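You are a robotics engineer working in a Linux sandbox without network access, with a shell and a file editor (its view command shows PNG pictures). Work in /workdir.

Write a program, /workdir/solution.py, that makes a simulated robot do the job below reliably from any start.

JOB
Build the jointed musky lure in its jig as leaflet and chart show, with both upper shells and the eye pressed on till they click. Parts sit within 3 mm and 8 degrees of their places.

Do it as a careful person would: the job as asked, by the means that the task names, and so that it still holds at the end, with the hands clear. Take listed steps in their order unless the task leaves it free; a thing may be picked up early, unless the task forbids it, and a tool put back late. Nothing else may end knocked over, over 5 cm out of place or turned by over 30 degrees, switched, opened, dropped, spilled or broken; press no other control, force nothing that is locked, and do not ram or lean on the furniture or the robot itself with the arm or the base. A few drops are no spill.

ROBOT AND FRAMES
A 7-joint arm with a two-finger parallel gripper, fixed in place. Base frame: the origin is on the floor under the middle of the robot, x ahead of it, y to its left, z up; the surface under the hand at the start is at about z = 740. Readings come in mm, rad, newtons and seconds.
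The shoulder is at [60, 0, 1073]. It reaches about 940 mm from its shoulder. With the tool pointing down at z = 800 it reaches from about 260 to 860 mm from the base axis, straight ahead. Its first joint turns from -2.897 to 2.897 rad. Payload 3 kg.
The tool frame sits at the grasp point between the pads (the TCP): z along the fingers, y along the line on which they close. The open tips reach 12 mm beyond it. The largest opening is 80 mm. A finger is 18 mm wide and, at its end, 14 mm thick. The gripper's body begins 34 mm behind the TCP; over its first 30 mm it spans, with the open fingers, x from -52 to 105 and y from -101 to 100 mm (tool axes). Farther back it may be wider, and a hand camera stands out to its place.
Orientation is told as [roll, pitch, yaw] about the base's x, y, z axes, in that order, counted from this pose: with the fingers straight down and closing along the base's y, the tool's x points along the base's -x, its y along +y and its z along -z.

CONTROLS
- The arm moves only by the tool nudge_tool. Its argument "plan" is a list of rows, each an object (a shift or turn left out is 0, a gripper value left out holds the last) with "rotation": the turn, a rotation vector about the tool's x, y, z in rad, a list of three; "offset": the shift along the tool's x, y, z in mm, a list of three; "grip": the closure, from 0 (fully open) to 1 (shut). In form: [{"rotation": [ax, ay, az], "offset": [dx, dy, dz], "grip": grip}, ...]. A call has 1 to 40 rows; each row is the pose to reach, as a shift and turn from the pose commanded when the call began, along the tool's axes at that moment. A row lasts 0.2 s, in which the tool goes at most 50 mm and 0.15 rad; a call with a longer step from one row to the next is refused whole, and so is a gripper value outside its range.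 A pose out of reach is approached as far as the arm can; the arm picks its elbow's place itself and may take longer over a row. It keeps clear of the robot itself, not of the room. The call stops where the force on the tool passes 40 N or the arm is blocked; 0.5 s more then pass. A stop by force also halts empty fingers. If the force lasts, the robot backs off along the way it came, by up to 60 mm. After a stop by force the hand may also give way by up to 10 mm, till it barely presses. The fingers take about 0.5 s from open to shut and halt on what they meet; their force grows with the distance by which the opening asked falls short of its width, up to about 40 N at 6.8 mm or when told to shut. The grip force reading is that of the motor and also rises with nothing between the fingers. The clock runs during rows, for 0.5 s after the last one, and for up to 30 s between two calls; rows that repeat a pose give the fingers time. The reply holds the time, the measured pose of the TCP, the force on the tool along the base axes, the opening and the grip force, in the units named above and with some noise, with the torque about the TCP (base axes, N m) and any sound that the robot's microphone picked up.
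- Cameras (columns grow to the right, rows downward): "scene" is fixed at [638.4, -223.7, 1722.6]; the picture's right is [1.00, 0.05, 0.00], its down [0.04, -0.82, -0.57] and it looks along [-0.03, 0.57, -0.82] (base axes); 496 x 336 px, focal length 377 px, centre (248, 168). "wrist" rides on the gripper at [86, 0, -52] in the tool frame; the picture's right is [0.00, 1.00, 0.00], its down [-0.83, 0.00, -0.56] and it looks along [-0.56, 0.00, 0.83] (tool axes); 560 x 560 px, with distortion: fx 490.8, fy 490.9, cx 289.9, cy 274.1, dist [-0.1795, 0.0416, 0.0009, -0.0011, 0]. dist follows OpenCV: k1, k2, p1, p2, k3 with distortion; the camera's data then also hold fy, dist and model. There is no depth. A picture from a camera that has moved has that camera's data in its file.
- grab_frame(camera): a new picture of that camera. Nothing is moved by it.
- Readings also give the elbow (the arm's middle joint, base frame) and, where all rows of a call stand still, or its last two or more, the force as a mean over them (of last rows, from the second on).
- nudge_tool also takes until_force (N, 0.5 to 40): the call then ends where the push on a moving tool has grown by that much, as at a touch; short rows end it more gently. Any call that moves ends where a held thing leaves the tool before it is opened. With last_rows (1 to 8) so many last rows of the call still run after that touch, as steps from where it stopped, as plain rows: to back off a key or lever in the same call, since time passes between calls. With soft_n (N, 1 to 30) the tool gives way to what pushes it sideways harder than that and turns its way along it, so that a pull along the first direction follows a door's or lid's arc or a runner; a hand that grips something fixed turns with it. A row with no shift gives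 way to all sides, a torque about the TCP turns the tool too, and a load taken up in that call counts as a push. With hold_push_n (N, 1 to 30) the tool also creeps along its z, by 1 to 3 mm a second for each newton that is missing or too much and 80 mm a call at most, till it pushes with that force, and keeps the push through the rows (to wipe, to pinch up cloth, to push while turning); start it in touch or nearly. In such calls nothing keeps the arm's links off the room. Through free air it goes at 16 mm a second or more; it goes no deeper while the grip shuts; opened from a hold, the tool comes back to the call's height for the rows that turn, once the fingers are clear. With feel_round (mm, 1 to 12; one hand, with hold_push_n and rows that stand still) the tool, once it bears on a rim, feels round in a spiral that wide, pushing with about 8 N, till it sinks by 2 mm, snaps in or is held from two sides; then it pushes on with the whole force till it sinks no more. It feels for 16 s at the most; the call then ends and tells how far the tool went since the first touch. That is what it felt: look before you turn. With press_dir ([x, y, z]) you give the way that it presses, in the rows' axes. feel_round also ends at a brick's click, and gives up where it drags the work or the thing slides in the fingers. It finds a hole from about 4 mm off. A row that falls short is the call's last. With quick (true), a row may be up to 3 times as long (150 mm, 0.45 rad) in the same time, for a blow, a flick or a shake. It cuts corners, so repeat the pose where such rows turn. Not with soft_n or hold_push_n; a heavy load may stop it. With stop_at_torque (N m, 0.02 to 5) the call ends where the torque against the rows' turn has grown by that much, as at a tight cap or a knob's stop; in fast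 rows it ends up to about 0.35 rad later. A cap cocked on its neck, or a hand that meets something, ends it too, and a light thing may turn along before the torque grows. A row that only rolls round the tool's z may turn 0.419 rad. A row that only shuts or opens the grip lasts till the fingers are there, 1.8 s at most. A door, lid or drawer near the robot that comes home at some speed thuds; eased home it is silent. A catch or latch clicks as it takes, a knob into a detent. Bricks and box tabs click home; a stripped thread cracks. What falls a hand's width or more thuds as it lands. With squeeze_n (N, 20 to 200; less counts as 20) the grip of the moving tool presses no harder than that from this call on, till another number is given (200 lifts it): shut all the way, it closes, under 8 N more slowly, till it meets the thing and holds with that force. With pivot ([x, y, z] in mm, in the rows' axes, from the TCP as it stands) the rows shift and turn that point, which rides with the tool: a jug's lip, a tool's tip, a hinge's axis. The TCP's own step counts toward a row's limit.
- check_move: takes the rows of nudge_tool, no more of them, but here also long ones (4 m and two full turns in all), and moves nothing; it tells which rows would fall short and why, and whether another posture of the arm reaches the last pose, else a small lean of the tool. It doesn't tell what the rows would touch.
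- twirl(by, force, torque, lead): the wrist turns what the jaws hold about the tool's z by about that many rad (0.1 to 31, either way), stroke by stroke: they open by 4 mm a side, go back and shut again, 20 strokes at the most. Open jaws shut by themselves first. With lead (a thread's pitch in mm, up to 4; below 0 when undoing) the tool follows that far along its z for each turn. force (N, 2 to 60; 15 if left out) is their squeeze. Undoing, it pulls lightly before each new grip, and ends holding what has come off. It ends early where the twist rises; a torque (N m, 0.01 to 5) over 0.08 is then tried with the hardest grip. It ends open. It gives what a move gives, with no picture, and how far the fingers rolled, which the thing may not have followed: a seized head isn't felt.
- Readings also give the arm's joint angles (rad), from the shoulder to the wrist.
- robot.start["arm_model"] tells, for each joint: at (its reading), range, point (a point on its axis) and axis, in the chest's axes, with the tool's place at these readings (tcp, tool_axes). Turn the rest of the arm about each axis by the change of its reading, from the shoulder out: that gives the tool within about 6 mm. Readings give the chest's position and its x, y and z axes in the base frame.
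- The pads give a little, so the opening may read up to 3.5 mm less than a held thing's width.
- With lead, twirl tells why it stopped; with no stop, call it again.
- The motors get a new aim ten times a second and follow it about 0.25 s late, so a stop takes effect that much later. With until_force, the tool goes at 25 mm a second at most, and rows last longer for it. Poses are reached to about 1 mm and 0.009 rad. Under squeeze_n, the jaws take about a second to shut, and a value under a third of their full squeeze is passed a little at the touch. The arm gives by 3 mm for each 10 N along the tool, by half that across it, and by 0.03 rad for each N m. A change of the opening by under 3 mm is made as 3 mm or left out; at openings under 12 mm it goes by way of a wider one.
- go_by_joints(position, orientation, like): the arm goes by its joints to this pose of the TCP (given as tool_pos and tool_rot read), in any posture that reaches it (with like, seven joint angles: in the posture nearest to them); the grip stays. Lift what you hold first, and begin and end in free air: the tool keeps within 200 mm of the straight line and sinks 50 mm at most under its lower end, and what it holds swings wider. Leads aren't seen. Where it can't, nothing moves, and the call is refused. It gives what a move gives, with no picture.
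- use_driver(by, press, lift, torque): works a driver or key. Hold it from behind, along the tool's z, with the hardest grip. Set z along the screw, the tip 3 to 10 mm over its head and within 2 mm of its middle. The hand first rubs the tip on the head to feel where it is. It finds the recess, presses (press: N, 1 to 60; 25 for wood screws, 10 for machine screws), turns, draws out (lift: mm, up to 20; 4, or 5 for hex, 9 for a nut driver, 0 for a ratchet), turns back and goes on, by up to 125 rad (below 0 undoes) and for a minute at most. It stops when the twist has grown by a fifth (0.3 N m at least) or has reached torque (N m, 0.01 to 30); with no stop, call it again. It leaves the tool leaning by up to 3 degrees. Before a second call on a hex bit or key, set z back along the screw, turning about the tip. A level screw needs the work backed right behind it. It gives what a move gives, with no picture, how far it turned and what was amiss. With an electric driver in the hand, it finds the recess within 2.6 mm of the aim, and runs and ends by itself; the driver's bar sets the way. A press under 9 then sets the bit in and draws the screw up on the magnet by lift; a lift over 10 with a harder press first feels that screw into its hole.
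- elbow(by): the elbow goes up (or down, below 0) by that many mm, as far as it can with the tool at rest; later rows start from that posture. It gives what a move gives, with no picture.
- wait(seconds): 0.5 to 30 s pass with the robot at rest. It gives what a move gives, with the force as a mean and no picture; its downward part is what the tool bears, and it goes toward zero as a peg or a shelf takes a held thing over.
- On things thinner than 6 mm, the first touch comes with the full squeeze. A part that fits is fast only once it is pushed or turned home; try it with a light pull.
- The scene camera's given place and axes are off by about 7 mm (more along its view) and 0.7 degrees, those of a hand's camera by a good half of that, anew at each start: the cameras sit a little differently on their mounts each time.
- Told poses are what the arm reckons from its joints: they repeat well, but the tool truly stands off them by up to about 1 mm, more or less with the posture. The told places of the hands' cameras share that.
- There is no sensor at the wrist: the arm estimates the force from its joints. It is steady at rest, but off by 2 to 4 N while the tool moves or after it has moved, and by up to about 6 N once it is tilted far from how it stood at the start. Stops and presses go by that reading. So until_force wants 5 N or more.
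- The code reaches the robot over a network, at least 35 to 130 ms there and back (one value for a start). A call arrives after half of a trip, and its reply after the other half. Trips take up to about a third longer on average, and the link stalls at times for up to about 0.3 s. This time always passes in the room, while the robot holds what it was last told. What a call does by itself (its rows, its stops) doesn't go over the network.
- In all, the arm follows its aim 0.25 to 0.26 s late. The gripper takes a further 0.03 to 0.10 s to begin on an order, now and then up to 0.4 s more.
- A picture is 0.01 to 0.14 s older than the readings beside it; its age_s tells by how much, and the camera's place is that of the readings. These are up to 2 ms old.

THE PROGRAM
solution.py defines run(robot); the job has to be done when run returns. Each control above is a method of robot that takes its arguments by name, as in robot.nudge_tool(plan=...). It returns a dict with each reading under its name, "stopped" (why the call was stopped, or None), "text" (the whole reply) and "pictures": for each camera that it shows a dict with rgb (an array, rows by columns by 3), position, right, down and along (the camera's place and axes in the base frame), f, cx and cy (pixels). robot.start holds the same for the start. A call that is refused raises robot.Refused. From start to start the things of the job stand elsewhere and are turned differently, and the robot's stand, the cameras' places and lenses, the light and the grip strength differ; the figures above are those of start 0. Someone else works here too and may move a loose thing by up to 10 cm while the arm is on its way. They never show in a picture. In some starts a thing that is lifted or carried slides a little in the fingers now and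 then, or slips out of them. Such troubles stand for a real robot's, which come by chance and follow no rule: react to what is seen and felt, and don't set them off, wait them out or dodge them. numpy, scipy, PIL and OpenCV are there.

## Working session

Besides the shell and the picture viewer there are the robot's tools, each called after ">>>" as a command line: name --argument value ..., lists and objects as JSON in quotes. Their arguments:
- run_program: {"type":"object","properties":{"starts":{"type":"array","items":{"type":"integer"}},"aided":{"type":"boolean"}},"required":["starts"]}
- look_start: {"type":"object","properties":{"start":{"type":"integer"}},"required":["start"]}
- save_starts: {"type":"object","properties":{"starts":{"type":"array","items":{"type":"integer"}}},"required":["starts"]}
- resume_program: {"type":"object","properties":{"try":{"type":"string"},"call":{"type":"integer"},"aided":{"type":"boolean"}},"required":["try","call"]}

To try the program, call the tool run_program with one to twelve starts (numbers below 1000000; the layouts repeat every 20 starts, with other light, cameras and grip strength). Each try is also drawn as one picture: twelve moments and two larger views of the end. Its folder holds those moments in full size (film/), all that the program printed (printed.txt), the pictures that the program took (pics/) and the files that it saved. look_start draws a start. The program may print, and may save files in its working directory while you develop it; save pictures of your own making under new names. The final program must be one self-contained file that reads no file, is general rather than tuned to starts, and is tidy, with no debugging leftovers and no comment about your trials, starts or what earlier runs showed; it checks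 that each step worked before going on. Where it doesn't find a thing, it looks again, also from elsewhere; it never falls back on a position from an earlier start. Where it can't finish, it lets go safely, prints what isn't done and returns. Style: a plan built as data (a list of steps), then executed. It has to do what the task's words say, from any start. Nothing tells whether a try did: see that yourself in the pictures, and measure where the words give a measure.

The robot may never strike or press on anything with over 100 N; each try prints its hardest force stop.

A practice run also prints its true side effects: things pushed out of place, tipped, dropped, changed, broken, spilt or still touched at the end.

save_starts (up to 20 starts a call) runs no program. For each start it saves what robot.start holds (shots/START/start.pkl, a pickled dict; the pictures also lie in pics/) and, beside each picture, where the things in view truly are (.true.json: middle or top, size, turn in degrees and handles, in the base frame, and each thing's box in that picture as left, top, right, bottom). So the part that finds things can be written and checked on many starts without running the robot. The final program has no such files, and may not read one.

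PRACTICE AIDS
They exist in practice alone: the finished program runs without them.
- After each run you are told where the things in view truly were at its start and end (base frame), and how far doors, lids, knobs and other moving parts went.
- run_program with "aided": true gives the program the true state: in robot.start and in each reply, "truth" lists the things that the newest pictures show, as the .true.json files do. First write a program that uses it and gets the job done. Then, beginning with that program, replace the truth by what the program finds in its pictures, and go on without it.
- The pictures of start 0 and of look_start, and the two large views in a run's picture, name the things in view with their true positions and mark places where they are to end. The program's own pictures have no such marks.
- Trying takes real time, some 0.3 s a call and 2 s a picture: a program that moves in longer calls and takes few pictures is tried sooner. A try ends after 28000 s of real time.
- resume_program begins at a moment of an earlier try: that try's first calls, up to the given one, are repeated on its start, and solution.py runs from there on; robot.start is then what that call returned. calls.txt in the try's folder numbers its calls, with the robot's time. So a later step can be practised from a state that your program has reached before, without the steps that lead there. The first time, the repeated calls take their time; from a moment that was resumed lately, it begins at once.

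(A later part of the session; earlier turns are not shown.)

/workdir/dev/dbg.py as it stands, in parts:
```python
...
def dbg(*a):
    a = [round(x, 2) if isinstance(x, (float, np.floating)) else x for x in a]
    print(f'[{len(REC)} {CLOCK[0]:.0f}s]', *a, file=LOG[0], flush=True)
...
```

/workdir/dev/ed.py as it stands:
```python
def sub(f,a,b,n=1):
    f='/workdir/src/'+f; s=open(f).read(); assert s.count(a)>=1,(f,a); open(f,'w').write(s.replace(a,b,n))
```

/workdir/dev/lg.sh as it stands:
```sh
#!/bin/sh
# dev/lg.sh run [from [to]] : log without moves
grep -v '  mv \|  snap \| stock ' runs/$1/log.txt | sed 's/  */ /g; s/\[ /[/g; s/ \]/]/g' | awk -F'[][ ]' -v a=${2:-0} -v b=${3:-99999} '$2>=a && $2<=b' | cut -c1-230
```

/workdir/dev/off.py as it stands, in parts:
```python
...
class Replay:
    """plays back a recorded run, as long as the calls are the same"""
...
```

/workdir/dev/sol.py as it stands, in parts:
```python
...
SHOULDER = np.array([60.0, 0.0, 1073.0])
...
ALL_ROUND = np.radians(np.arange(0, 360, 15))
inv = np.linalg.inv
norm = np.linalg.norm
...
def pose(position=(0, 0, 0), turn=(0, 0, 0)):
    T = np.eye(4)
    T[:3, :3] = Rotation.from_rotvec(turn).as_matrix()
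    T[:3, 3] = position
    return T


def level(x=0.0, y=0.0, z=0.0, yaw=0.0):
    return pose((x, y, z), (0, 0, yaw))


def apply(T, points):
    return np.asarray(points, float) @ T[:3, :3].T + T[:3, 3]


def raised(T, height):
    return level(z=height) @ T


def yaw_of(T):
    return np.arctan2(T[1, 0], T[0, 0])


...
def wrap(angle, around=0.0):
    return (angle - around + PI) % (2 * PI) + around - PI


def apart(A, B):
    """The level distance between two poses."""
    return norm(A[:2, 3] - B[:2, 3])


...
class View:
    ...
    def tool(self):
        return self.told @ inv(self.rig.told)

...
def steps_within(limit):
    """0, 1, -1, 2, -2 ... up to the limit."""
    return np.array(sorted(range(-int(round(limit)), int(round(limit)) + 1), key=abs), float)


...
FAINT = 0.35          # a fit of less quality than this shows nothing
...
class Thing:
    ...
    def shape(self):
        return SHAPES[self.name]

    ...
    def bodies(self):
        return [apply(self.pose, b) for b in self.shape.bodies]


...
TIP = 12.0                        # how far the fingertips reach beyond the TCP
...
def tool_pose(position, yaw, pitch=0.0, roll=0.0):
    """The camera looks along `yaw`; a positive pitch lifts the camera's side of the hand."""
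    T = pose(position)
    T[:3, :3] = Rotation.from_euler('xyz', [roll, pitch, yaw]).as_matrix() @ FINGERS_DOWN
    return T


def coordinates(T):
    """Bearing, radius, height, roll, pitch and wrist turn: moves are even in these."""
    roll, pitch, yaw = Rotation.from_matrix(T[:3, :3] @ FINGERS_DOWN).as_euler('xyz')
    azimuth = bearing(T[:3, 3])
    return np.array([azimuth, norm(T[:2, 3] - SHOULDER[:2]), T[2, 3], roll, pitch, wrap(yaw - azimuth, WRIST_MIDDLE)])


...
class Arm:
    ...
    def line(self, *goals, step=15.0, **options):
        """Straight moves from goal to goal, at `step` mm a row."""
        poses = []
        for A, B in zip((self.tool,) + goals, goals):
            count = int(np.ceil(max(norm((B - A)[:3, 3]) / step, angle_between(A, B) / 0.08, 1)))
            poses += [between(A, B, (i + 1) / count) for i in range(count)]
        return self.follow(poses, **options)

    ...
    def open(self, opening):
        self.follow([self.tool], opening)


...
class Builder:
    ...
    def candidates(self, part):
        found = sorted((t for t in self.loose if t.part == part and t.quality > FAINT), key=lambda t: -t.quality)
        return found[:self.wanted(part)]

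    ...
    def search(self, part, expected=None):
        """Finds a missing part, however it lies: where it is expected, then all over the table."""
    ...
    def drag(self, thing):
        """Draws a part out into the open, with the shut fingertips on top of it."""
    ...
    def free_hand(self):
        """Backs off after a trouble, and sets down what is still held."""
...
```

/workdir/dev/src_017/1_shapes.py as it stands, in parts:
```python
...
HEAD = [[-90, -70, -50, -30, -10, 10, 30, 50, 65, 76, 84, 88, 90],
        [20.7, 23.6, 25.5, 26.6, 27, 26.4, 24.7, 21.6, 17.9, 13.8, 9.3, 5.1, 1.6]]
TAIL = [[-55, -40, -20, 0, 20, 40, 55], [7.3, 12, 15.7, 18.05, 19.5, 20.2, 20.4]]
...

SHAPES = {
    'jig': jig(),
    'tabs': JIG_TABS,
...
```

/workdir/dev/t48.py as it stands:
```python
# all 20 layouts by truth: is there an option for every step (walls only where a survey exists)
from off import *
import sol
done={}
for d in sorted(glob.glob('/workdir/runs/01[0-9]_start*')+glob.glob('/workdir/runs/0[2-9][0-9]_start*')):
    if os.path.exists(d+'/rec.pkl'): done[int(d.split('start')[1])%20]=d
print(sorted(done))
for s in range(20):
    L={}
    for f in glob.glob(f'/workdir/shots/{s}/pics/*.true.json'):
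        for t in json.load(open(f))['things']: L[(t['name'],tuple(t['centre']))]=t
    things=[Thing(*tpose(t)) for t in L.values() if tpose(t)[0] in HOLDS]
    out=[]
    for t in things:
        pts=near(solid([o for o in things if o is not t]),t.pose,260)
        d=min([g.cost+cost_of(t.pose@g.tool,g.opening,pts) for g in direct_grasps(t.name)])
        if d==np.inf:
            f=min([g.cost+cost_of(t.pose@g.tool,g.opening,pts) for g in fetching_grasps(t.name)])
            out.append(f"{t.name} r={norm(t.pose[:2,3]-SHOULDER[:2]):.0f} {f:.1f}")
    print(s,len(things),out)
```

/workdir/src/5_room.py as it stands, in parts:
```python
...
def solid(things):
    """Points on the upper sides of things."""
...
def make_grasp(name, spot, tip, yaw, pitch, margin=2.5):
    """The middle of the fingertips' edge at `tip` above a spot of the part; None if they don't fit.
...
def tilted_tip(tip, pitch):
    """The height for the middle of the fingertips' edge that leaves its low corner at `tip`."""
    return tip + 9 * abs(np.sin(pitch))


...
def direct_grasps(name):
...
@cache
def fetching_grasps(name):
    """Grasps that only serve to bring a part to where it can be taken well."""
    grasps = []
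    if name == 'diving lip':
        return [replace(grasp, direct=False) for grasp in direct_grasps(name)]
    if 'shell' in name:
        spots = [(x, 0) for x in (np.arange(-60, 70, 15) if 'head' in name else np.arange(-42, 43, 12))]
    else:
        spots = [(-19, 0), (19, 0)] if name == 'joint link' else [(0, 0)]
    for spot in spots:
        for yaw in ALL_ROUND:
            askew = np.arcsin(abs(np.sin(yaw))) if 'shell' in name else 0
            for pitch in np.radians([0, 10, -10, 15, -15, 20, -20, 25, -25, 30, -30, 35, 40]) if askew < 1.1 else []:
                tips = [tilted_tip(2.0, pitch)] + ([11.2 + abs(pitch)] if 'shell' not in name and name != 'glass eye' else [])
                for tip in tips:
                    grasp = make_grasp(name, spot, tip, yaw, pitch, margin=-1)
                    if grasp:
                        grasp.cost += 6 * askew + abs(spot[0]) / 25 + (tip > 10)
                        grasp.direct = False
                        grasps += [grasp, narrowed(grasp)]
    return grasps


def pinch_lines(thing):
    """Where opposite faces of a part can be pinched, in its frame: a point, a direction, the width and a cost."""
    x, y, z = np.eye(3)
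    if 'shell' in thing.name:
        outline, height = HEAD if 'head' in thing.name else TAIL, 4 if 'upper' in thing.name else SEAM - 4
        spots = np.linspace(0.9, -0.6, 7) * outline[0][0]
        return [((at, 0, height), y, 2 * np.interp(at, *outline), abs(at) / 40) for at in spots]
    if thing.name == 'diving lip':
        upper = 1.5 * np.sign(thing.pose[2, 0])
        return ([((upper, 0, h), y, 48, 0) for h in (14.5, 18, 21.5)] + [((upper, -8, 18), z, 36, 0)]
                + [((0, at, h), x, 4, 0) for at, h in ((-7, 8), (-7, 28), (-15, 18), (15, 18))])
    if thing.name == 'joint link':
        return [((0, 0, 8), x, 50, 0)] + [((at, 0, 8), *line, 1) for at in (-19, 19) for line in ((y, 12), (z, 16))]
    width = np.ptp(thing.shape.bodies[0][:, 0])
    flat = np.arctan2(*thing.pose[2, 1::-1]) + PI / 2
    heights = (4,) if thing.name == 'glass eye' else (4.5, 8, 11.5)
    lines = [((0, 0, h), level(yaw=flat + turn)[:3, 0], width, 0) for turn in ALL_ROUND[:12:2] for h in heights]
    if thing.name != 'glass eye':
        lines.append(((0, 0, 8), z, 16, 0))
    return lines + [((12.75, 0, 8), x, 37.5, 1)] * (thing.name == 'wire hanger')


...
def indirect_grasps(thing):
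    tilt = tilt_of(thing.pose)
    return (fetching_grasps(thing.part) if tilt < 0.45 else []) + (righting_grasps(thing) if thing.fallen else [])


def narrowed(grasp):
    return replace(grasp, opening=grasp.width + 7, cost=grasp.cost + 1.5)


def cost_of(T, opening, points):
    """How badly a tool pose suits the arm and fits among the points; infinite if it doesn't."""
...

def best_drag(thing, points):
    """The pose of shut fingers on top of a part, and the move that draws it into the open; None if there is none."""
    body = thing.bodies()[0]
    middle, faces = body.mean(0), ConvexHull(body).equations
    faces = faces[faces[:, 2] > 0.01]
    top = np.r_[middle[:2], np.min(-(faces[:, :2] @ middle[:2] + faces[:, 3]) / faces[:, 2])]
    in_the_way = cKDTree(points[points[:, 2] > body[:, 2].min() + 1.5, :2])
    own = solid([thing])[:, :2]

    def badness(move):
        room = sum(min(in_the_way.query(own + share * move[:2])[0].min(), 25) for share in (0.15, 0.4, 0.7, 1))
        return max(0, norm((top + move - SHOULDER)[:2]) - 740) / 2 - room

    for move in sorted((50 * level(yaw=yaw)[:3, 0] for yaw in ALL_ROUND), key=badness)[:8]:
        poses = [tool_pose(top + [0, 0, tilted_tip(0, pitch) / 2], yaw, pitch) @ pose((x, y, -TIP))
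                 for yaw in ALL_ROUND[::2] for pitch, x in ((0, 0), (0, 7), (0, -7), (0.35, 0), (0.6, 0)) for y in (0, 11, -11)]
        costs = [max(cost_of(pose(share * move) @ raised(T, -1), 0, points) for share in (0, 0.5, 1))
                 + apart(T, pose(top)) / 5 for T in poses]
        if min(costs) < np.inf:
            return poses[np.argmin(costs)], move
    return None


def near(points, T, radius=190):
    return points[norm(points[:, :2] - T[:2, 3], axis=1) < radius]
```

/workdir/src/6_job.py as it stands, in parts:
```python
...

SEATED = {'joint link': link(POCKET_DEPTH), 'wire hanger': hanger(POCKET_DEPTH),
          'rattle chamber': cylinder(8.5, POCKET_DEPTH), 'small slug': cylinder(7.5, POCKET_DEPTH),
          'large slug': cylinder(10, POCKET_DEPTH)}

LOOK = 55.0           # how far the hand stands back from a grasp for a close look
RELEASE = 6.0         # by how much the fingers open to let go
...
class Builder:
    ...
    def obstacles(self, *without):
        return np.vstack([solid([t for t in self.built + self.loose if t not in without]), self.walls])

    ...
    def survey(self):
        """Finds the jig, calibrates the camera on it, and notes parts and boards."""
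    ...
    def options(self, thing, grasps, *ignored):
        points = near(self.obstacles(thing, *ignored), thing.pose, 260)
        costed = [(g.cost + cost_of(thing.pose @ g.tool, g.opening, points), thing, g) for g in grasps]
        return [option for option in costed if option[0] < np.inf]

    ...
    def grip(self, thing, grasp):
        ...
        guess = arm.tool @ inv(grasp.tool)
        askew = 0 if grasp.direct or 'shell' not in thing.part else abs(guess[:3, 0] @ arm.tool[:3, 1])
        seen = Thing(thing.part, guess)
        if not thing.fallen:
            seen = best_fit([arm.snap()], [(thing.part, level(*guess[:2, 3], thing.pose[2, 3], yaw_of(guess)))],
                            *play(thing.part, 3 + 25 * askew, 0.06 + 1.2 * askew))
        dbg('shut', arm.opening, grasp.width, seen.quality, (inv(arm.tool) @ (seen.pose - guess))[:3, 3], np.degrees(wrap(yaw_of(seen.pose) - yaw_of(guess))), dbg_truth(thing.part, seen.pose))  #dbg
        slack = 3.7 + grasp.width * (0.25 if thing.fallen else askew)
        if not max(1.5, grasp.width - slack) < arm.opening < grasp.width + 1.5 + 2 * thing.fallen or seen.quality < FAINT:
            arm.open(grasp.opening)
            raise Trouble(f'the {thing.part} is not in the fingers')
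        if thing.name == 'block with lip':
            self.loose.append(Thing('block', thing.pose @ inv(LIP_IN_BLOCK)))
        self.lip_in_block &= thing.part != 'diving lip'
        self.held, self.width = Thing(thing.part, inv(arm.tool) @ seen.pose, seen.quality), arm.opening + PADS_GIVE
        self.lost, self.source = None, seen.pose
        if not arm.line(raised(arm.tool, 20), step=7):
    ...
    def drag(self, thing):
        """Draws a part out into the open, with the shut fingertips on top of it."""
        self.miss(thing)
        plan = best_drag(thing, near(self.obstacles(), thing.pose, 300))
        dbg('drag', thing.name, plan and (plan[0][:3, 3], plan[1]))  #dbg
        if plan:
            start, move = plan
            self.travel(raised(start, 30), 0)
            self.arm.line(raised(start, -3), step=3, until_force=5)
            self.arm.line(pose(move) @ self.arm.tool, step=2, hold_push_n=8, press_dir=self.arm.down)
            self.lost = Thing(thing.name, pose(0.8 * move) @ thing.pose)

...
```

```bash
cd /workdir; for r in runs/01[1-8]_start*; do [ -f $r/log.txt ] && dev/lg.sh $(basename $r) | grep -A3 "choose .*shell.*direct False" | grep "choose.*False\|shut" | sed "s/^/$(basename $r) /" | cut -c1-170; done
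```

```text
011_start17 [97 164s] choose lower head shell [315.06 570.9] cost 6.89 direct False open 64.37 [0. 0. 74.39]
011_start17 [103 173s] shut 40.8 42.37 0.36 [-2.66 -0.15 -0.18] -0.89 | true [-2.2 1.1] dz 0.0 dyaw 1 tilt 0
011_start3 [68 111s] choose lower head shell [271.85 435.97] cost 9.77 direct False open 64.37 [0. 25. 93.26]
011_start3 [124 202s] choose lower head shell [306.49 428.36] cost 5.81 direct False open 64.37 [-0. 15. -68.03]
011_start3 [130 210s] shut 39.5 42.37 0.38 [-0.47 0.44 -0.19] 0.35 | true [3.3 1.2] dz 0.0 dyaw -1 tilt 0
011_start3 [210 355s] choose lower head shell [126.94 504.11] cost 5.06 direct False open 64.37 [0. 15. -32.91]
011_start3 [216 363s] shut 39.5 42.37 0.37 [-0.35 1.55 -1.07] -0.55 | true [1.2 3.6] dz 0.0 dyaw -0 tilt 0
011_start3 [277 469s] choose lower head shell [102.77 657.15] cost 5.3 direct False open 64.37 [0. 15. -36.9]
011_start3 [283 477s] shut 39.8 42.37 0.39 [-0.67 1.78 0.05] -0.95 | true [1.1 3.3] dz 0.0 dyaw -0 tilt 0
011_start3 [564 899s] choose upper head shell [805.35 294.87] cost 5.56 direct False open 64.37 [0. 15. 98.28]
011_start3 [618 977s] choose upper head shell [829.04 261.03] cost 4.25 direct False open 80.0 [0. 20. 120.77]
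011_start3 [624 993s] shut 53.3 60.16 0.44 [-0.79 -0.06 -0.31] 14.23 | true [-1.1 0.3] dz 0.0 dyaw 0 tilt 1
011_start3 [629 1004s] choose upper head shell [680.78 121.2] cost 10.01 direct False open 64.37 [0. 25. -46.61]
011_start3 [635 1012s] shut 0.0 42.37 0.06 [1.91 2.08 1.28] 3.3 | true [38.2 -20.1] dz -0.0 dyaw -2 tilt 0
012_start0 [227 344s] choose upper head shell [896.72 125.06] cost 2.82 direct False open 72.74 [0. -15. 25.84]
012_start0 [233 353s] shut 50.0 50.74 0.76 [0.66 0.78 -0.35] -0.1 | true [-0.1 1.3] dz -0.0 dyaw 1 tilt 0
012_start1 [230 353s] choose upper tail shell [798.31 334.72] cost 4.12 direct False open 62.62 [0. -15. 61.83]
012_start1 [236 361s] shut 34.8 40.62 0.8 [-3.91 -0.32 1.33] -11.06 | true [1.1 0.2] dz -0.0 dyaw -0 tilt 0
012_start16 [82 136s] choose upper tail shell [827.66 183.35] cost 0.81 direct False open 58.43 [0. 0. -1.38]
012_start16 [88 146s] shut 35.5 36.43 0.73 [-0.83 -0.9 -0.21] -0.76 | true [1.8 -1.8] dz 0.0 dyaw -1 tilt 0
012_start16 [93 156s] choose small slug [930.34 151.77] cost 5.71 direct False open 30.84 [0. 40. 170.02]
012_start2 [22 36s] choose lower tail shell [365.34 818.76] cost 9.61 direct False open 78.85 [0. 25. 185.02]
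012_start2 [28 48s] shut 25.1 56.85 0.4 [0.7 17.01 -0.47] -40.86 | true [-2.7 -21.8] dz 1.0 dyaw 3 tilt 3
013_start10 [228 435s] choose upper head shell [855.19 211.84] cost 2.99 direct False open 74.97 [0. 20. 125.15]
013_start10 [234 446s] shut 51.9 52.97 0.8 [-2.34 -0.17 -0.79] -0.02 | true [-2. 1.6] dz -0.0 dyaw -0 tilt 0
013_start10 [239 457s] choose glass eye [786.24 127.39] cost 0.02 direct False open 30.84 [0. 0. 35.05]
013_start3 [255 418s] choose upper head shell [828.52 261.15] cost 4.24 direct False open 80.0 [0. 20. 120.44]
013_start3 [261 426s] shut 53.3 60.16 0.42 [-1.29 -4.37 -1.7] 10.57 | true [1.6 3.] dz -0.0 dyaw -4 tilt 0
013_start8 [22 35s] choose lower tail shell [417.43 714.55] cost 7.27 direct False open 80.0 [0. 15. 118.8]
013_start8 [28 44s] shut 31.1 62.98 0.94 [13.41 -6.03 2.95] 38.01 | true [0.1 1.] dz 0.0 dyaw -0 tilt 0
013_start8 [47 107s] choose lower head shell [278.06 809.67] cost 5.62 direct False open 66.18 [-0. -15. 51.19]
013_start8 [53 116s] shut 41.9 44.18 0.82 [-0.72 -0.78 0.06] -1.85 | true [0.4 1.2] dz 0.0 dyaw 0 tilt 0
015_start1 [206 313s] choose upper tail shell [798.67 335.27] cost 4.16 direct False open 62.62 [0. -15. 61.76]
015_start1 [212 320s] shut 35.1 40.62 0.84 [-0.78 -0.56 0.81] -11.38 | true [0.9 0.4] dz -0.0 dyaw -0 tilt 0
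015_start8 [22 35s] choose lower tail shell [417.44 714.56] cost 7.3 direct False open 80.0 [0. 15. 118.88]
015_start8 [28 47s] shut 32.3 62.98 0.92 [7.13 -8.27 1.46] 43.45 | true [-0.1 0.5] dz 0.0 dyaw 0 tilt 1
015_start8 [47 74s] choose lower head shell [277.97 809.71] cost 5.62 direct False open 66.18 [0. -15. 51.16]
015_start8 [53 82s] shut 42.0 44.18 0.79 [-0.11 0.39 -0.43] -0.49 | true [1.1 0.3] dz 0.0 dyaw -0 tilt 0
016_start0 [44 75s] choose lower tail shell [396.21 602.81] cost 0.32 direct False open 52.9 [-14.9 0. 20.42]
016_start0 [49 96s] shut 37.2 36.9 1.0 [0. 0. 0.] 0.0 | true [-0.6 0.9] dz 15.8 dyaw 0 tilt 16
016_start0 [106 204s] choose lower tail shell [378.87 598.36] cost 0.29 direct False open 52.9 [-7.45 0. 23.51]
016_start0 [111 223s] shut 37.5 36.9 1.0 [0. 0. 0.] 0.0 | true [-0.4 0.9] dz 12.9 dyaw 0 tilt 8
016_start0 [126 248s] choose lower tail shell [329.8 636.19] cost 0.23 direct False open 52.9 [0. 0. 18.32]
016_start0 [131 267s] shut 37.2 36.9 1.0 [0. 0. 0.] 0.0 | true [-0.2 1.4] dz 0.1 dyaw 0 tilt 0
016_start0 [146 291s] choose lower tail shell [328.93 635.23] cost 0.28 direct False open 52.9 [0.57 0. 18.13]
016_start0 [151 311s] shut 37.2 36.9 1.0 [0. 0. 0.] 0.0 | true [-0.6 1.1] dz 0.0 dyaw 0 tilt 0
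016_start0 [166 335s] choose lower tail shell [328.94 635.67] cost 0.23 direct False open 52.9 [0.57 0. 18.13]
016_start0 [171 354s] shut 37.2 36.9 1.0 [0. 0. 0.] 0.0 | true [-0.4 0.7] dz 0.1 dyaw 0 tilt 0
016_start0 [186 378s] choose lower tail shell [329.07 635.78] cost 0.28 direct False open 52.9 [0. 0. 17.94]
016_start0 [191 397s] shut 37.2 36.9 1.0 [0. 0. 0.] 0.0 | true [-0.2 0.8] dz 0.6 dyaw -0 tilt 0
016_start0 [206 422s] choose lower tail shell [328.92 636.08] cost 0.26 direct False open 52.9 [0. 0. 17.74]
016_start0 [211 442s] shut 37.2 36.9 1.0 [0. 0. 0.] 0.0 | true [-0.2 1.3] dz -0.1 dyaw -1 tilt 0
016_start0 [226 467s] choose lower tail shell [328.97 635.35] cost 0.27 direct False open 52.9 [0.57 0. 17.58]
016_start0 [231 487s] shut 37.2 36.9 1.0 [0. 0. 0.] 0.0 | true [0.4 1.7] dz -0.3 dyaw 0 tilt 0
016_start0 [246 511s] choose lower tail shell [328.69 635.12] cost 0.26 direct False open 52.9 [0.57 -0. 17.52]
016_start0 [251 531s] shut 37.2 36.9 1.0 [0. 0. 0.] 0.0 | true [-0.4 1.9] dz 0.6 dyaw 1 tilt 0
016_start0 [266 556s] choose lower tail shell [328.23 635.] cost 0.23 direct False open 52.9 [0.57 0. 17.31]
016_start0 [271 576s] shut 37.2 36.9 1.0 [0. 0. 0.] 0.0 | true [-0.7 1.2] dz 0.6 dyaw 1 tilt 0
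016_start1 [452 823s] choose upper tail shell [797.9 335.51] cost 3.92 direct False open 62.62 [0. -15. 59.66]
016_start1 [458 831s] shut 34.8 40.62 0.79 [-3.92 0.09 1.73] -13.39 | true [0.4 0.3] dz 0.0 dyaw 0 tilt 0
016_start2 [22 35s] choose lower tail shell [365.3 818.47] cost 9.48 direct False open 80.0 [0. 30. 184.66]
016_start2 [28 47s] shut 29.3 62.06 0.9 [14.54 10.44 7.54] -45.02 | true [0.1 -1.7] dz 0.0 dyaw 0 tilt 0
016_start2 [540 1087s] choose upper head shell [727.16 193.96] cost 0.0 direct False open 75.86 [0. 0. 40.04]
016_start2 [546 1110s] shut 52.8 53.86 0.9 [-0.81 -0.06 0.38] -0.14 | true [-0.2 -1.6] dz 0.0 dyaw 0 tilt 0
016_start2 [551 1121s] choose upper tail shell [519.15 233.94] cost 0.24 direct False open 58.43 [0. 0. 41.47]
016_start2 [557 1128s] shut 35.3 36.43 0.76 [0.15 -0.49 0.06] -0.49 | true [0.4 -2.1] dz 0.0 dyaw -1 tilt 0
016_start2 [573 1155s] choose upper tail shell [419.09 271.21] cost 0.36 direct False open 60.04 [0. 0. 74.26]
016_start2 [575 1158s] choose upper tail shell [416.12 269.32] cost 0.36 direct False open 60.04 [0. 0. 74.21]
016_start2 [581 1165s] shut 37.2 38.04 0.64 [0.08 -0.09 0.07] -0.1 | true [0.4 -1.1] dz 0.0 dyaw 0 tilt 0
016_start2 [586 1174s] choose upper tail shell [419.09 271.21] cost 0.36 direct False open 60.04 [0. 0. 74.28]
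016_start2 [592 1181s] shut 37.2 38.04 0.62 [-0.48 -0.14 -0.04] -0.17 | true [0.2 -0.9] dz 0.0 dyaw -0 tilt 0
016_start2 [597 1190s] choose upper tail shell [419.09 271.21] cost 0.36 direct False open 60.04 [0. 0. 74.66]
016_start2 [603 1197s] shut 37.2 38.04 0.78 [-0.12 -0.09 -0.27] -0.08 | true [0.7 -1.5] dz 0.0 dyaw -0 tilt 0
016_start2 [608 1205s] choose upper tail shell [419.09 271.21] cost 0.36 direct False open 60.04 [0. 0. 74.9]
016_start2 [610 1208s] choose upper tail shell [422.98 272.49] cost 0.36 direct False open 60.04 [0. 0. 75.88]
016_start2 [616 1215s] shut 37.2 38.04 0.76 [-0.29 0.1 -0.] 0.07 | true [0.1 -1.7] dz 0.0 dyaw -1 tilt 0
016_start2 [621 1224s] choose upper tail shell [419.09 271.21] cost 0.36 direct False open 60.04 [0. 0. 75.54]
016_start2 [627 1230s] shut 37.2 38.04 0.68 [-0.21 -0.18 -0.7] -0.31 | true [0.2 -1.7] dz 0.0 dyaw 0 tilt 0
016_start2 [632 1239s] choose upper tail shell [419.09 271.21] cost 0.36 direct False open 60.04 [0. 0. 76.2]
016_start2 [634 1241s] choose upper tail shell [417.16 276.] cost 0.36 direct False open 60.04 [0. 0. 75.79]
016_start2 [640 1248s] shut 37.2 38.04 0.76 [-0.77 -0.15 -0.12] -0.1 | true [0.6 -1.1] dz 0.0 dyaw 0 tilt 0
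016_start2 [645 1257s] choose upper tail shell [419.09 271.21] cost 0.36 direct False open 60.04 [0. 0. 76.26]
016_start2 [647 1260s] choose upper tail shell [416.43 268.75] cost 0.36 direct False open 60.04 [0. 0. 75.46]
016_start2 [653 1266s] shut 37.2 38.04 0.72 [-0.06 0.04 0.18] 0.1 | true [-0.2 -1.] dz 0.0 dyaw -1 tilt 0
016_start2 [658 1276s] choose upper tail shell [419.09 271.21] cost 0.36 direct False open 60.04 [0. 0. 75.55]
016_start2 [664 1282s] shut 37.2 38.04 0.73 [-0.27 0.02 -0.02] -0.26 | true [0.2 -1.1] dz 0.0 dyaw -0 tilt 0
016_start2 [669 1290s] choose upper tail shell [419.09 271.21] cost 0.36 direct False open 60.04 [0. 0. 76.11]
016_start2 [675 1298s] shut 37.2 38.04 0.68 [0.37 -0.04 0.17] 0.13 | true [0.3 -1.9] dz 0.0 dyaw -1 tilt 0
016_start5 [64 119s] choose lower tail shell [340.51 583.56] cost 1.22 direct False open 46.66 [28.83 25.58 106.21]
016_start5 [69 138s] shut 32.2 30.66 1.0 [0. 0. 0.] 0.0 | true [-2.5 1.3] dz 32.5 dyaw -1 tilt 31
016_start5 [84 166s] choose lower tail shell [224.99 483.08] cost 0.29 direct False open 52.9 [0. 0. 12.74]
016_start5 [89 186s] shut 37.3 36.9 1.0 [0. 0. 0.] 0.0 | true [-0.7 1.1] dz 0.3 dyaw -0 tilt 0
016_start5 [104 211s] choose lower tail shell [225.13 482.18] cost 0.27 direct False open 52.9 [0. 0. 12.93]
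016_start5 [109 231s] shut 37.2 36.9 1.0 [0. 0. 0.] 0.0 | true [-1. 0.8] dz 0.9 dyaw -0 tilt 0
016_start5 [124 256s] choose lower tail shell [225.62 482.35] cost 0.29 direct False open 52.9 [0. 0. 13.03]
016_start5 [129 275s] shut 37.3 36.9 1.0 [0. 0. 0.] 0.0 | true [-0.6 0.2] dz 1.1 dyaw -0 tilt 0
017_start14 [23 35s] choose lower tail shell [331.76 807.32] cost 2.86 direct False open 62.45 [0. -15. 19.69]
017_start14 [36 68s] choose lower tail shell [317.11 881.59] cost 7.21 direct False open 62.78 [0. 40. 191.97]
017_start14 [42 85s] shut 40.4 40.78 0.88 [0.33 -0.04 0.14] -0.06 | true [0.2 0.5] dz 0.0 dyaw -0 tilt 0
017_start14 [207 340s] choose upper tail shell [843.18 147.39] cost 3.98 direct False open 65.1 [0. -10. 73.63]
017_start14 [213 349s] shut 37.4 43.1 0.36 [-0.31 -0.66 -0.37] -11.89 | true [-1.4 0.6] dz 0.0 dyaw 3 tilt 0
018_start22 [22 36s] choose lower tail shell [365.48 820.66] cost 6.69 direct False open 43.98 [-0. -25. 36.06]
018_start22 [28 51s] shut 24.6 27.98 0.39 [-6.43 -2.71 2.83] -5.36 | true [-2.4 3.9] dz 1.0 dyaw 4 tilt 3
018_start37 [181 280s] choose upper tail shell [937.49 124.76] cost 11.54 direct False open 77.25 [0. 40. 150.63]
018_start37 [187 288s] shut 0.0 55.25 0.94 [20.19 6.46 15.76] -11.79 | true [1.1 -0.1] dz 0.0 dyaw 0 tilt 0
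```

```bash
cd /workdir/dev; python3 - <<'E'
from ed import sub
import re
s=open('/workdir/src/5_room.py').read()
a=s.index("@cache\ndef fetching_grasps"); b=s.index("def pinch_lines")
s=s[:a]+'''def fetching_holds(name):
    """Spots along a part, the hand's yaws on it, and costs. A shell turns into line as long as both pads meet its sides."""
    if 'shell' not in name:
        return [(x, yaw, abs(x) / 25) for x in ((-19, 19) if name == 'joint link' else (0,)) for yaw in ALL_ROUND]
    outline, holds = HEAD if 'head' in name else TAIL, []
    for x, yaw in product(np.linspace(-0.72, 0.72, 9) * outline[0][-1], ALL_ROUND):
        askew = np.arcsin(abs(np.sin(yaw)))
        if askew < 1.1 and abs(x) + np.interp(x, *outline) * np.tan(askew) + 9 / np.cos(askew) < outline[0][-1] + 2:
            holds.append((x, yaw, abs(x) / 25 + 6 * askew))
    return holds


@cache
def fetching_grasps(name):
    """Grasps that only serve to bring a part to where it can be taken well."""
    if name == 'diving lip':
        return [replace(grasp, direct=False) for grasp in direct_grasps(name)]
    grasps = []
    for (x, yaw, cost), pitch in product(fetching_holds(name), np.radians([0, 10, -10, 15, -15, 20, -20, 25, -25, 30, -30, 35, 40])):
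        for tip in [tilted_tip(2.0, pitch)] + [11.2 + abs(pitch)] * (name in SEATED):
            grasp = make_grasp(name, (x, 0), tip, yaw, pitch, margin=-1)
            if grasp:
                grasp = replace(grasp, cost=grasp.cost + cost + (tip > 10), direct=False)
                grasps += [grasp, narrowed(grasp)]
    return grasps


'''+s[b:]
a=s.index("def best_drag"); b=s.index("def near(")
s=s[:a]+'''def top_spots(thing):
    """Points on top of a part on which the fingertips can bear, the middle first."""
    body = thing.bodies()[0]
    faces = ConvexHull(body).equations
    faces = faces[faces[:, 2] > 0.01]
    along = steps_within(4) * np.ptp(thing.shape.bodies[0][:, 0]) / 10 if 'shell' in thing.name else np.zeros(1)
    flat = (body.min(0) + body.max(0))[:2] / 2 + along[:, None] * thing.pose[:2, 0]
    return np.c_[flat, (-(flat @ faces[:, :2].T + faces[:, 3]) / faces[:, 2]).min(1)]


def best_drag(thing, points):
    """The pose of shut fingers on top of a part, and the move that draws it into the open; None if there is none."""
    in_the_way = cKDTree(points[points[:, 2] > thing.bodies()[0][:, 2].min() + 1.5, :2].tolist() + [SHOULDER[:2]])
    own, spots = solid([thing])[:, :2], top_spots(thing)

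    def badness(move):
        room = [min(in_the_way.query(own + share * move[:2])[0].min(), 25) for share in np.linspace(0.15, 1, 6)]
        return max(0, norm((spots[0] + move - SHOULDER)[:2]) - 760) / 4 + norm(move) / 25 - np.mean(room) - 3 * min(room)

    touches = [(0, 0), (0, 7), (0, -7), (0.35, 9), (0.7, 9), (-0.3, -9), (-0.55, -9)]
    poses = [tool_pose(spot, yaw, pitch) @ pose((x, y, -TIP))
             for spot, yaw, (pitch, x), y in product(spots, ALL_ROUND, touches, (0, 11, -11))]
    costs = np.array([cost_of(raised(T, -1), 0, points) + apart(T, pose(spots[0])) / 20 + 3 * (1 + T[2, 2]) for T in poses])
    for move in sorted((length * level(yaw=yaw)[:3, 0] for length in (50, 90) for yaw in ALL_ROUND), key=badness)[:12]:
        for i in np.argsort(costs)[:min(60, np.isfinite(costs).sum())]:
            if all(cost_of(pose(share * move) @ raised(poses[i], -1), 0, points) < np.inf for share in (0.3, 0.6, 1)):
                return poses[i], move
    return None


'''+s[b:]
open('/workdir/src/5_room.py','w').write(s)
s=open('/workdir/src/6_job.py').read()
a=s.index("SEATED = {"); b=s.index("LOOK = 55")
seated=s[a:b]; s=s[:a]+s[b:]
open('/workdir/src/6_job.py','w').write(s)
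s=open('/workdir/src/1_shapes.py').read()
s=s.replace("SHAPES = {\n","# What shows of the parts that stand in pockets.\n"+seated+"SHAPES = {\n")
open('/workdir/src/1_shapes.py','w').write(s)
sub('6_job.py','''            self.arm.line(pose(move) @ self.arm.tool, step=2, hold_push_n=8, press_dir=self.arm.down)
''','''            pressed = raised(self.arm.tool, -3)
            self.arm.line(pressed, step=1.5)
            self.arm.line(pose(move) @ pressed, step=4, until_force=20)
''')
sub('6_job.py','''grasp.width + 1.5 + 2 * thing.fallen or seen.quality < FAINT:''','''grasp.width + 1.5 + 2 * thing.fallen or grasp.direct and seen.quality < FAINT:''')
E
python3 t48.py; cat > t49.py <<'E'
from off import *
b=Builder(Replay('/workdir/runs/018_start37')); b.survey()
t=[t for t in b.loose if t.name=='upper tail shell'][0]
for T in (t.pose, level(959,111,740,np.radians(106)), level(900,111,740,np.radians(96))):
    t.pose=T; t0=time.time(); print(len(b.options(t,indirect_grasps(t)))); p=best_drag(t,near(b.obstacles(),t.pose,300))
    print(p and (coordinates(p[0]),apply(inv(T),apply(p[0],[-9,0,12])),p[1]),time.time()-t0)
E
python3 t49.py
```

```text
[0, 1, 2, 3, 4, 5, 6, 7, 8, 9, 10, 11, 12, 13, 14, 15, 16, 17]
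0 11 ['upper head shell r=846 2.7']
1 11 ['upper tail shell r=810 3.9']
2 14 ['lower tail shell r=875 6.7']
3 11 ['wire hanger r=863 3.8', 'joint link r=829 1.9', 'upper head shell r=811 4.2']
4 14 []
5 10 ['upper head shell r=822 2.8']
6 14 ['wire hanger r=843 2.8']
7 10 []
8 11 ['lower head shell r=837 5.1', 'glass eye r=840 2.6']
9 12 []
10 14 ['upper head shell r=823 3.0']
11 14 ['glass eye r=831 2.1']
12 11 ['small slug r=830 3.3']
13 12 []
14 14 ['lower tail shell r=851 2.8', 'upper tail shell r=797 3.7']
15 13 []
16 13 ['small slug r=883 6.5']
17 14 ['upper tail shell r=885 11.3']
18 11 []
19 14 ['wire hanger r=829 1.9', 'wire hanger r=835 2.9', 'upper tail shell r=801 3.1']
0
None 0.5658519268035889
0
None 0.3261525630950928
28
None 0.3943142890930176
```

```bash
cd /workdir/dev; sed -i 's/near(b.obstacles(),/near(b.obstacles(t),/' t49.py; cat >> t49.py <<'E'
for o in sorted(b.options(t,indirect_grasps(t)),key=cheapest)[:3]: print(o[0],o[2].tool[:3,3],o[2].width,coordinates(t.pose@o[2].tool))
t.pose=level(936,124,740,np.radians(118))
for o in sorted(b.options(t,indirect_grasps(t)),key=cheapest)[:3]: print(o[0],o[2].tool[:3,3],o[2].width,coordinates(t.pose@o[2].tool),np.degrees(yaw_of(o[2].tool)))
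E
python3 t49.py
```

```text
0
(array([  0.15, 875.09, 772.98,   0.  ,   0.7 ,   3.  ]), array([ 6.34,  8.85, 18.  ]), array([-86.93, -23.29,   0.  ])) 0.577930212020874
0
None 0.31828951835632324
28
(array([  0.13, 844.5 , 772.93,   0.  ,  -0.55,   0.65]), array([10.76, -7.98, 27.41]), array([-90.,   0.,   0.])) 0.43625330924987793
8.53832716024563 [-3.76  4.72 16.89] 69.42545076816349 [  0.13 842.49 756.89   0.    -0.52   0.76]
8.628694369763448 [-1.97  5.2  16.68] 69.83422917909485 [  0.13 842.05 756.68  -0.    -0.44   0.76]
8.879891621120994 [-12.68   5.71  16.89] 66.11349687425096 [  0.12 841.35 756.89   0.    -0.52   0.77]
11.30167340607954 [28.43  2.27 16.98] 68.08592743577064 [  0.17 873.28 756.98   0.     0.7    2.67] -135.0
12.80167340607954 [28.43  2.27 16.98] 68.08592743577064 [  0.17 873.28 756.98   0.     0.7    2.67] -135.0
```

```bash
cd /workdir/dev; python3 - <<'E'
from ed import sub
sub('5_room.py','''    along = steps_within(4) * np.ptp(thing.shape.bodies[0][:, 0]) / 10 if 'shell' in thing.name else np.zeros(1)
    flat = (body.min(0) + body.max(0))[:2] / 2 + along[:, None] * thing.pose[:2, 0]
''','''    offsets = np.array(list(product(steps_within(3) * np.ptp(thing.shape.bodies[0][:, 0]) / 7.5, (0, 9, -9))))
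    flat = (body.min(0) + body.max(0))[:2] / 2 + offsets[:None if 'shell' in thing.name else 1] @ thing.pose[:2, :2].T
''')
sub('5_room.py','''            if grasp:
                grasp = replace(grasp, cost=grasp.cost + cost''','''            if grasp and grasp.cost + cost < 9:
                grasp = replace(grasp, cost=grasp.cost + cost''')
E
python3 t49.py; cat > exp6.py <<'E'


# ---- development only: drags the shells first
_survey2 = Builder.survey
def _dragging_survey(b):
    _survey2(b)
    for name in ('upper tail shell', 'lower tail shell', 'upper head shell'):
        t = b.candidates(name)[0]; before = t.pose.copy()
        b.drag(t); b.free_hand(); t = b.search(b.lost.part, b.lost.pose); b.lost = None
        dbg('DRAGGED', name, (t.pose - before)[:2, 3], np.degrees(wrap(yaw_of(t.pose) - yaw_of(before))))
Builder.survey = _dragging_survey
E
cd ..; ./build.sh dev/dbg.py dev/exp6.py
```

```text
0
(array([  0.14, 871.52, 771.33,   0.  ,   0.7 ,   3.  ]), array([ 5.2 , 12.98, 16.36]), array([-86.93, -23.29,   0.  ])) 0.9209437370300293
0
(array([  0.14, 884.55, 771.16,   0.  ,   0.7 ,   3.  ]), array([22.18, 17.4 , 16.18]), array([-90.,   0.,   0.])) 0.6690962314605713
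14
(array([  0.13, 844.5 , 772.93,   0.  ,  -0.55,   0.65]), array([10.76, -7.98, 27.41]), array([-90.,   0.,   0.])) 0.8456125259399414
8.53832716024563 [-3.76  4.72 16.89] 69.42545076816349 [  0.13 842.49 756.89   0.    -0.52   0.76]
8.628694369763448 [-1.97  5.2  16.68] 69.83422917909485 [  0.13 842.05 756.68  -0.    -0.44   0.76]
8.879891621120994 [-12.68   5.71  16.89] 66.11349687425096 [  0.12 841.35 756.89   0.    -0.52   0.77]
```

>>> run_program --starts '[57,39,38,31]' --aided true

```text
start 57: the program ran to its end; ended at 480 s after 278 calls; force stops 0; side effects: none; picture: runs/019_start57/film.png
truly, at the start (base frame, mm): lower head shell middle [314.0, 569.0, 749.0], turned -45.0 degrees; lower tail shell middle [453.0, 613.0, 749.0], turned -74.0 degrees; wire hanger middle [541.0, 650.0, 748.0], turned -12.0 degrees; wire hanger middle [205.0, 469.0, 748.0], turned -59.0 degrees; joint link middle [311.0, 340.0, 748.0], turned 92.0 degrees; large ballast slug middle [421.0, 316.0, 748.0], turned -122.0 degrees; small ballast slug middle [522.0, 276.0, 748.0], turned -4.0 degrees; diving lip middle [749.0, 359.0, 763.0], turned -26.0 degrees; upper head shell middle [754.0, -32.0, 751.0], turned 131.0 degrees; upper tail shell middle [936.0, 125.0, 749.0], turned 118.0 degrees; glass eye middle [464.0, 231.0, 745.0], turned 143.0 degrees
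truly, at the end (base frame, mm): lower head shell middle [603.0, 353.0, 761.0], turned -45.0 degrees; lower tail shell middle [497.0, 458.0, 761.0], turned -44.0 degrees; wire hanger middle [477.0, 453.0, 769.0], turned -133.0 degrees; wire hanger middle [462.0, 491.0, 769.0], turned 137.0 degrees; wire hanger middle [598.0, 324.0, 769.0], turned -133.0 degrees; joint link middle [538.0, 418.0, 769.0], turned -44.0 degrees; diving lip middle [612.0, 296.0, 770.0], turned -43.0 degrees; upper head shell middle [603.0, 353.0, 781.0], turned -45.0 degrees; upper tail shell middle [497.0, 458.0, 779.0], turned -44.0 degrees; glass eye middle [640.0, 316.0, 793.0], turned 144.0 degrees; slotted block middle [747.0, 355.0, 747.0], turned -26.0 degrees
The lure is built.

start 39: the program ran to its end; ended at 581 s after 346 calls; force stops 0; side effects: none; picture: runs/019_start39/film.png
truly, at the start (base frame, mm): lower head shell middle [197.0, 537.0, 749.0], turned 47.0 degrees; lower tail shell middle [362.0, 721.0, 749.0], turned 43.0 degrees; wire hanger middle [199.0, 689.0, 748.0], turned 153.0 degrees; wire hanger middle [463.0, 575.0, 748.0], turned -10.0 degrees; joint link middle [380.0, 426.0, 748.0], turned -111.0 degrees; large ballast slug middle [837.0, 109.0, 748.0], turned 12.0 degrees; small ballast slug middle [735.0, 271.0, 748.0], turned 11.0 degrees; diving lip middle [650.0, 453.0, 763.0], turned -53.0 degrees; upper head shell middle [576.0, 177.0, 751.0], turned 145.0 degrees; upper tail shell middle [776.0, 359.0, 749.0], turned 128.0 degrees; glass eye middle [710.0, 411.0, 745.0], turned 134.0 degrees
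truly, at the end (base frame, mm): lower head shell middle [532.0, 422.0, 761.0], turned -44.0 degrees; lower tail shell middle [425.0, 530.0, 761.0], turned -45.0 degrees; wire hanger middle [527.0, 394.0, 769.0], turned -138.0 degrees; wire hanger middle [592.0, 364.0, 769.0], turned -46.0 degrees; wire hanger middle [405.0, 525.0, 769.0], turned -134.0 degrees; joint link middle [466.0, 488.0, 769.0], turned 133.0 degrees; diving lip middle [542.0, 366.0, 770.0], turned -44.0 degrees; upper head shell middle [532.0, 422.0, 781.0], turned -44.0 degrees; upper tail shell middle [425.0, 530.0, 779.0], turned -45.0 degrees; glass eye middle [570.0, 386.0, 793.0], turned 120.0 degrees; slotted block middle [646.0, 449.0, 747.0], turned -53.0 degrees
Trying again: the wire hanger is not where it was.
The lure is built.

start 38: the program ran to its end; ended at 575 s after 335 calls; force stops 1, the hardest at 42 N; side effects: none; picture: runs/019_start38/film.png
truly, at the start (base frame, mm): lower head shell middle [112.0, 501.0, 749.0], turned -105.0 degrees; lower tail shell middle [314.0, 692.0, 749.0], turned 121.0 degrees; wire hanger middle [567.0, 463.0, 748.0], turned 131.0 degrees; wire hanger middle [450.0, 664.0, 748.0], turned -43.0 degrees; joint link middle [394.0, 391.0, 748.0], turned -123.0 degrees; large ballast slug middle [490.0, 322.0, 748.0], turned 60.0 degrees; small ballast slug middle [557.0, 291.0, 748.0], turned 44.0 degrees; rattle chamber middle [592.0, 500.0, 748.0], turned -67.0 degrees; diving lip middle [661.0, 457.0, 763.0], turned -54.0 degrees; upper head shell middle [694.0, 209.0, 751.0], turned -43.0 degrees; upper tail shell middle [737.0, 317.0, 749.0], turned -86.0 degrees; glass eye middle [611.0, 117.0, 745.0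], turned -160.0 degrees
truly, at the end (base frame, mm): lower head shell middle [532.0, 422.0, 761.0], turned -45.0 degrees; lower tail shell middle [426.0, 529.0, 761.0], turned -44.0 degrees; wire hanger middle [528.0, 394.0, 769.0], turned -132.0 degrees; wire hanger middle [590.0, 363.0, 769.0], turned -46.0 degrees; wire hanger middle [406.0, 524.0, 769.0], turned -135.0 degrees; joint link middle [467.0, 489.0, 769.0], turned 134.0 degrees; diving lip middle [542.0, 365.0, 770.0], turned -43.0 degrees; upper head shell middle [532.0, 422.0, 781.0], turned -45.0 degrees; upper tail shell middle [426.0, 529.0, 779.0], turned -44.0 degrees; glass eye middle [569.0, 386.0, 793.0], turned -145.0 degrees; slotted block middle [657.0, 454.0, 747.0], turned -54.0 degrees
Trying again: the part has slipped from the fingers.
Trying again: the rattle chamber is not in the fingers.
The lure is built.

start 31: the program ran to its end; ended at 1401 s after 776 calls; force stops 36, the hardest at 47 N; side effects: none; picture: runs/019_start31/film.png
truly, at the start (base frame, mm): lower head shell middle [282.0, 710.0, 749.0], turned 166.0 degrees; lower tail shell middle [199.0, 424.0, 749.0], turned -110.0 degrees; wire hanger middle [418.0, 259.0, 748.0], turned -119.0 degrees; wire hanger middle [588.0, 463.0, 748.0], turned 85.0 degrees; wire hanger middle [346.0, 366.0, 748.0], turned -165.0 degrees; wire hanger middle [355.0, 441.0, 748.0], turned -178.0 degrees; joint link middle [500.0, 597.0, 748.0], turned 123.0 degrees; large ballast slug middle [532.0, 247.0, 748.0], turned -28.0 degrees; small ballast slug middle [724.0, 472.0, 748.0], turned 112.0 degrees; rattle chamber middle [571.0, 534.0, 748.0], turned 176.0 degrees; diving lip middle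 [664.0, 445.0, 763.0], turned -30.0 degrees; upper head shell middle [805.0, 271.0, 751.0], turned -35.0 degrees; upper tail shell middle [638.0, 59.0, 749.0], turned 5.0 degrees; glass eye middle [875.0, 163.0, 745.0], turned -164.0 degrees; slotted block middle [661.0, 441.0, 747.0], turned -30.0 degrees
truly, at the end (base frame, mm): lower head shell middle [568.0, 387.0, 761.0], turned -45.0 degrees; lower tail shell middle [461.0, 493.0, 761.0], turned -44.0 degrees; wire hanger middle [564.0, 359.0, 769.0], turned -132.0 degrees; wire hanger middle [612.0, 327.0, 771.0], turned -123.0 degrees; wire hanger middle [426.0, 526.0, 769.0], turned 136.0 degrees; wire hanger middle [442.0, 488.0, 769.0], turned -133.0 degrees; joint link middle [503.0, 454.0, 769.0], turned 135.0 degrees; large ballast slug middle [554.0, 392.0, 769.0], turned -16.0 degrees; rattle chamber middle [541.0, 423.0, 769.0], turned -149.0 degrees; diving lip middle [575.0, 329.0, 770.0], turned -45.0 degrees; upper head shell middle [408.0, 331.0, 751.0], turned -45.0 degrees; upper tail shell middle [461.0, 493.0, 779.0], turned -44.0 degrees; glass eye middle [875.0, 163.0, 745.0], turned -164.0 degrees; slotted block middle [661.0, 441.0, 747.0], turned -30.0 degrees
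Trying again: the lower tail shell has slid in the fingers.
Trying again: the upper head shell does not click.
Trying again: the upper head shell does not click.
Trying again: the upper head shell does not click.
Trying again: the upper head shell does not click.
Trying again: the upper head shell does not click.
Trying again: the part has slipped from the fingers.
Trying again: the upper head shell does not click.
Trying again: the upper head shell does not click.
Stopped: the upper head shell could not be set in. Not done: upper head shell, glass eye.
```

```bash
cd /workdir; grep -h DRAGGED runs/019_start*/log.txt | sed 's/  */ /g'; dev/lg.sh 019_start31 200 300 | cut -c1-170
```

```text
[37 73s] DRAGGED upper tail shell [25.89 -0.82] 0.03
[52 105s] DRAGGED lower tail shell [28.47 2.14] 0.15
[67 141s] DRAGGED upper head shell [-32.19 -32.66] -0.37
[37 76s] DRAGGED upper tail shell [-3.5 14.44] 0.49
[52 111s] DRAGGED lower tail shell [15.85 -7.71] -0.76
[67 145s] DRAGGED upper head shell [-28.7 -8.29] -2.08
[37 76s] DRAGGED upper tail shell [ 0.36 -39.67] -0.01
[52 110s] DRAGGED lower tail shell [-45.43 -11.39] 0.85
[67 144s] DRAGGED upper head shell [46.5 -3.05] 6.79
[37 79s] DRAGGED upper tail shell [-81.5 -18.68] 2.25
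[52 114s] DRAGGED lower tail shell [ 0.97 10.87] 1.21
[67 149s] DRAGGED upper head shell [42.03 50.32] 7.41
[201 336s] shut 10.4 11.88 0.69 [-0.56 -0.5 0.31] 1.35 | true [-0.1 0.5] dz 0.0 dyaw -1 tilt 0
[204 340s] in hand 0.66 0.69 [0.02 -0.04 0.] 0.03 | true [0.2 1.] dz -0.3 dyaw -1 tilt 0
[204 340s] refit lower head shell 0.83 [0.13 -0.12] -0.01 | true [-0.7 0.7] dz 0.0 dyaw -0 tilt 0
[206 344s] proud 0.36 [0.45 0.36]
[209 347s] refit lower head shell 0.87 [0.13 0.28] 0.11 | true [-0.5 1.] dz 0.0 dyaw -0 tilt 0
[209 347s] check wire hanger 0.66 [-0.35 -0.37] 0.01 | true [-0.8 1.7] dz 0.0 dyaw -0 tilt 0
[209 347s] ===== wire hanger
[209 347s] choose wire hanger [585.81 451.33] cost 1.62 direct True open 27.98 [-0. 10. -19.03]
[211 351s] look wire hanger 0.48 moved [0.76 0.31] 11.52 | true [-13.6 -9.4] dz 0.0 dyaw 86 tilt 0
[211 351s] choose wire hanger [586.58 451.65] cost 1.06 direct True open 27.98 [0. 5. -7.54]
[213 353s] look wire hanger 0.46 moved [-0.1 0.08] -0.28 | true [-13.7 -9.3] dz 0.0 dyaw 86 tilt 0
[217 357s] shut 10.4 11.98 0.46 [0.44 0.14 -0.19] -4.47 | true [-13.4 -9.6] dz 0.0 dyaw 81 tilt 0
[220 364s] in hand 0.46 0.46 [-0.02 0.01 -0.] -0.01 | true [15.8 1.] dz -0.2 dyaw 81 tilt 0
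[220 364s] refit lower head shell 0.86 [-0.02 -0.64] -0.05 | true [-0.6 0.3] dz 0.0 dyaw -0 tilt 0
[222 368s] proud 1.55 [-0.11 0.26]
[225 371s] refit lower head shell 0.76 [0.05 0.08] 0.02 | true [-0.5 0.4] dz 0.0 dyaw -0 tilt 0
[225 371s] check wire hanger 0.43 [-0.83 0.09] 9.25 | true [16.2 3.1] dz 0.0 dyaw 90 tilt 6
[230 377s] refit lower head shell 0.74 [0.04 0.24] 0.17 | true [-0.5 0.7] dz 0.0 dyaw -0 tilt 0
[230 377s] check wire hanger 0.45 [-0.48 0.22] -0.63 | true [16.7 3.3] dz 0.0 dyaw 89 tilt 6
[230 377s] ===== diving lip
[230 377s] choose block with lip [662.21 444.75] cost 0.18 direct True open 20.0 [0. 0. 24.34]
[232 379s] look block with lip 0.54 moved [1.81 0.57] -0.4 | true [0. 0.3] dz 0.0 dyaw 0 tilt 0
[232 379s] choose block with lip [664.02 445.32] cost 0.18 direct True open 20.0 [0. 0. 23.99]
[234 383s] look block with lip 0.66 moved [-0.84 -0.21] 0.06 | true [-0.8 0.1] dz 0.0 dyaw 0 tilt 0
[238 387s] shut 3.0 4.0 0.81 [0.04 0. -0.41] 0.0 | true [-1. -0.1] dz 0.0 dyaw 0 tilt 1
[241 391s] refit lower head shell 0.84 [-0.06 -0.27] -0.09 | true [-0.5 0.4] dz 0.0 dyaw -0 tilt 0
[243 395s] proud 7.85 [0.64 0.14]
[244 398s] proud 7.85 [0.71 -0.07]
[245 402s] proud 0.15 [-0.42 0.5]
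[246 405s] slid home 4.53
[251 413s] refit lower head shell 0.82 [0.15 0.44] 0.23 | true [-0.4 0.8] dz 0.0 dyaw 0 tilt 0
[251 413s] check diving lip 0.7 [0.01 -0.72] 0.23 | true [-0.1 0.2] dz 0.0 dyaw 0 tilt 0
[251 413s] ===== upper tail shell
[251 413s] choose upper tail shell [662.82 59.16] cost 0.87 direct True open 60.4 [0. 0. 179.76]
[253 416s] look upper tail shell 0.79 moved [-0.24 -0.84] -0.05 | true [-1.4 0.3] dz 0.0 dyaw 0 tilt 0
[257 421s] shut 37.2 38.4 0.82 [0.79 0.07 0.91] 0.28 | true [-1.2 0.9] dz 0.0 dyaw -0 tilt 1
[260 428s] in hand 0.75 0.82 [0.15 0.03 -0.] 0.08 | true [-1. 0.2] dz 0.6 dyaw 0 tilt 1
[262 432s] proud 3.02 [-0.07 1.14]
[267 438s] check upper tail shell 0.79 [1.59 -0.3] 0.72 | true [0.2 -0.5] dz 0.0 dyaw -0 tilt 0
[267 438s] ===== upper head shell
[267 438s] choose upper head shell [772.4 238.52] cost 0.47 direct True open 75.98 [0. 0. 126.19]
[269 442s] look upper head shell 0.83 moved [-0.25 -0.08] 0.07 | true [-0.9 0.4] dz 0.0 dyaw 0 tilt 0
[273 447s] shut 52.9 53.98 0.68 [0.58 0.17 -0.07] 0.08 | true [-0.7 0.2] dz 0.0 dyaw 0 tilt 0
[276 452s] in hand 0.69 0.68 [-0. -0.31 0.] -0.37 | true [-0.4 0.6] dz 0.6 dyaw -0 tilt 0
[278 456s] proud 1.71 [0.42 0.72]
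[286 469s] check upper head shell 0.48 [-0.59 -0.06] -0.76 | true [-0.8 1.2] dz -1.0 dyaw 0 tilt 0
```

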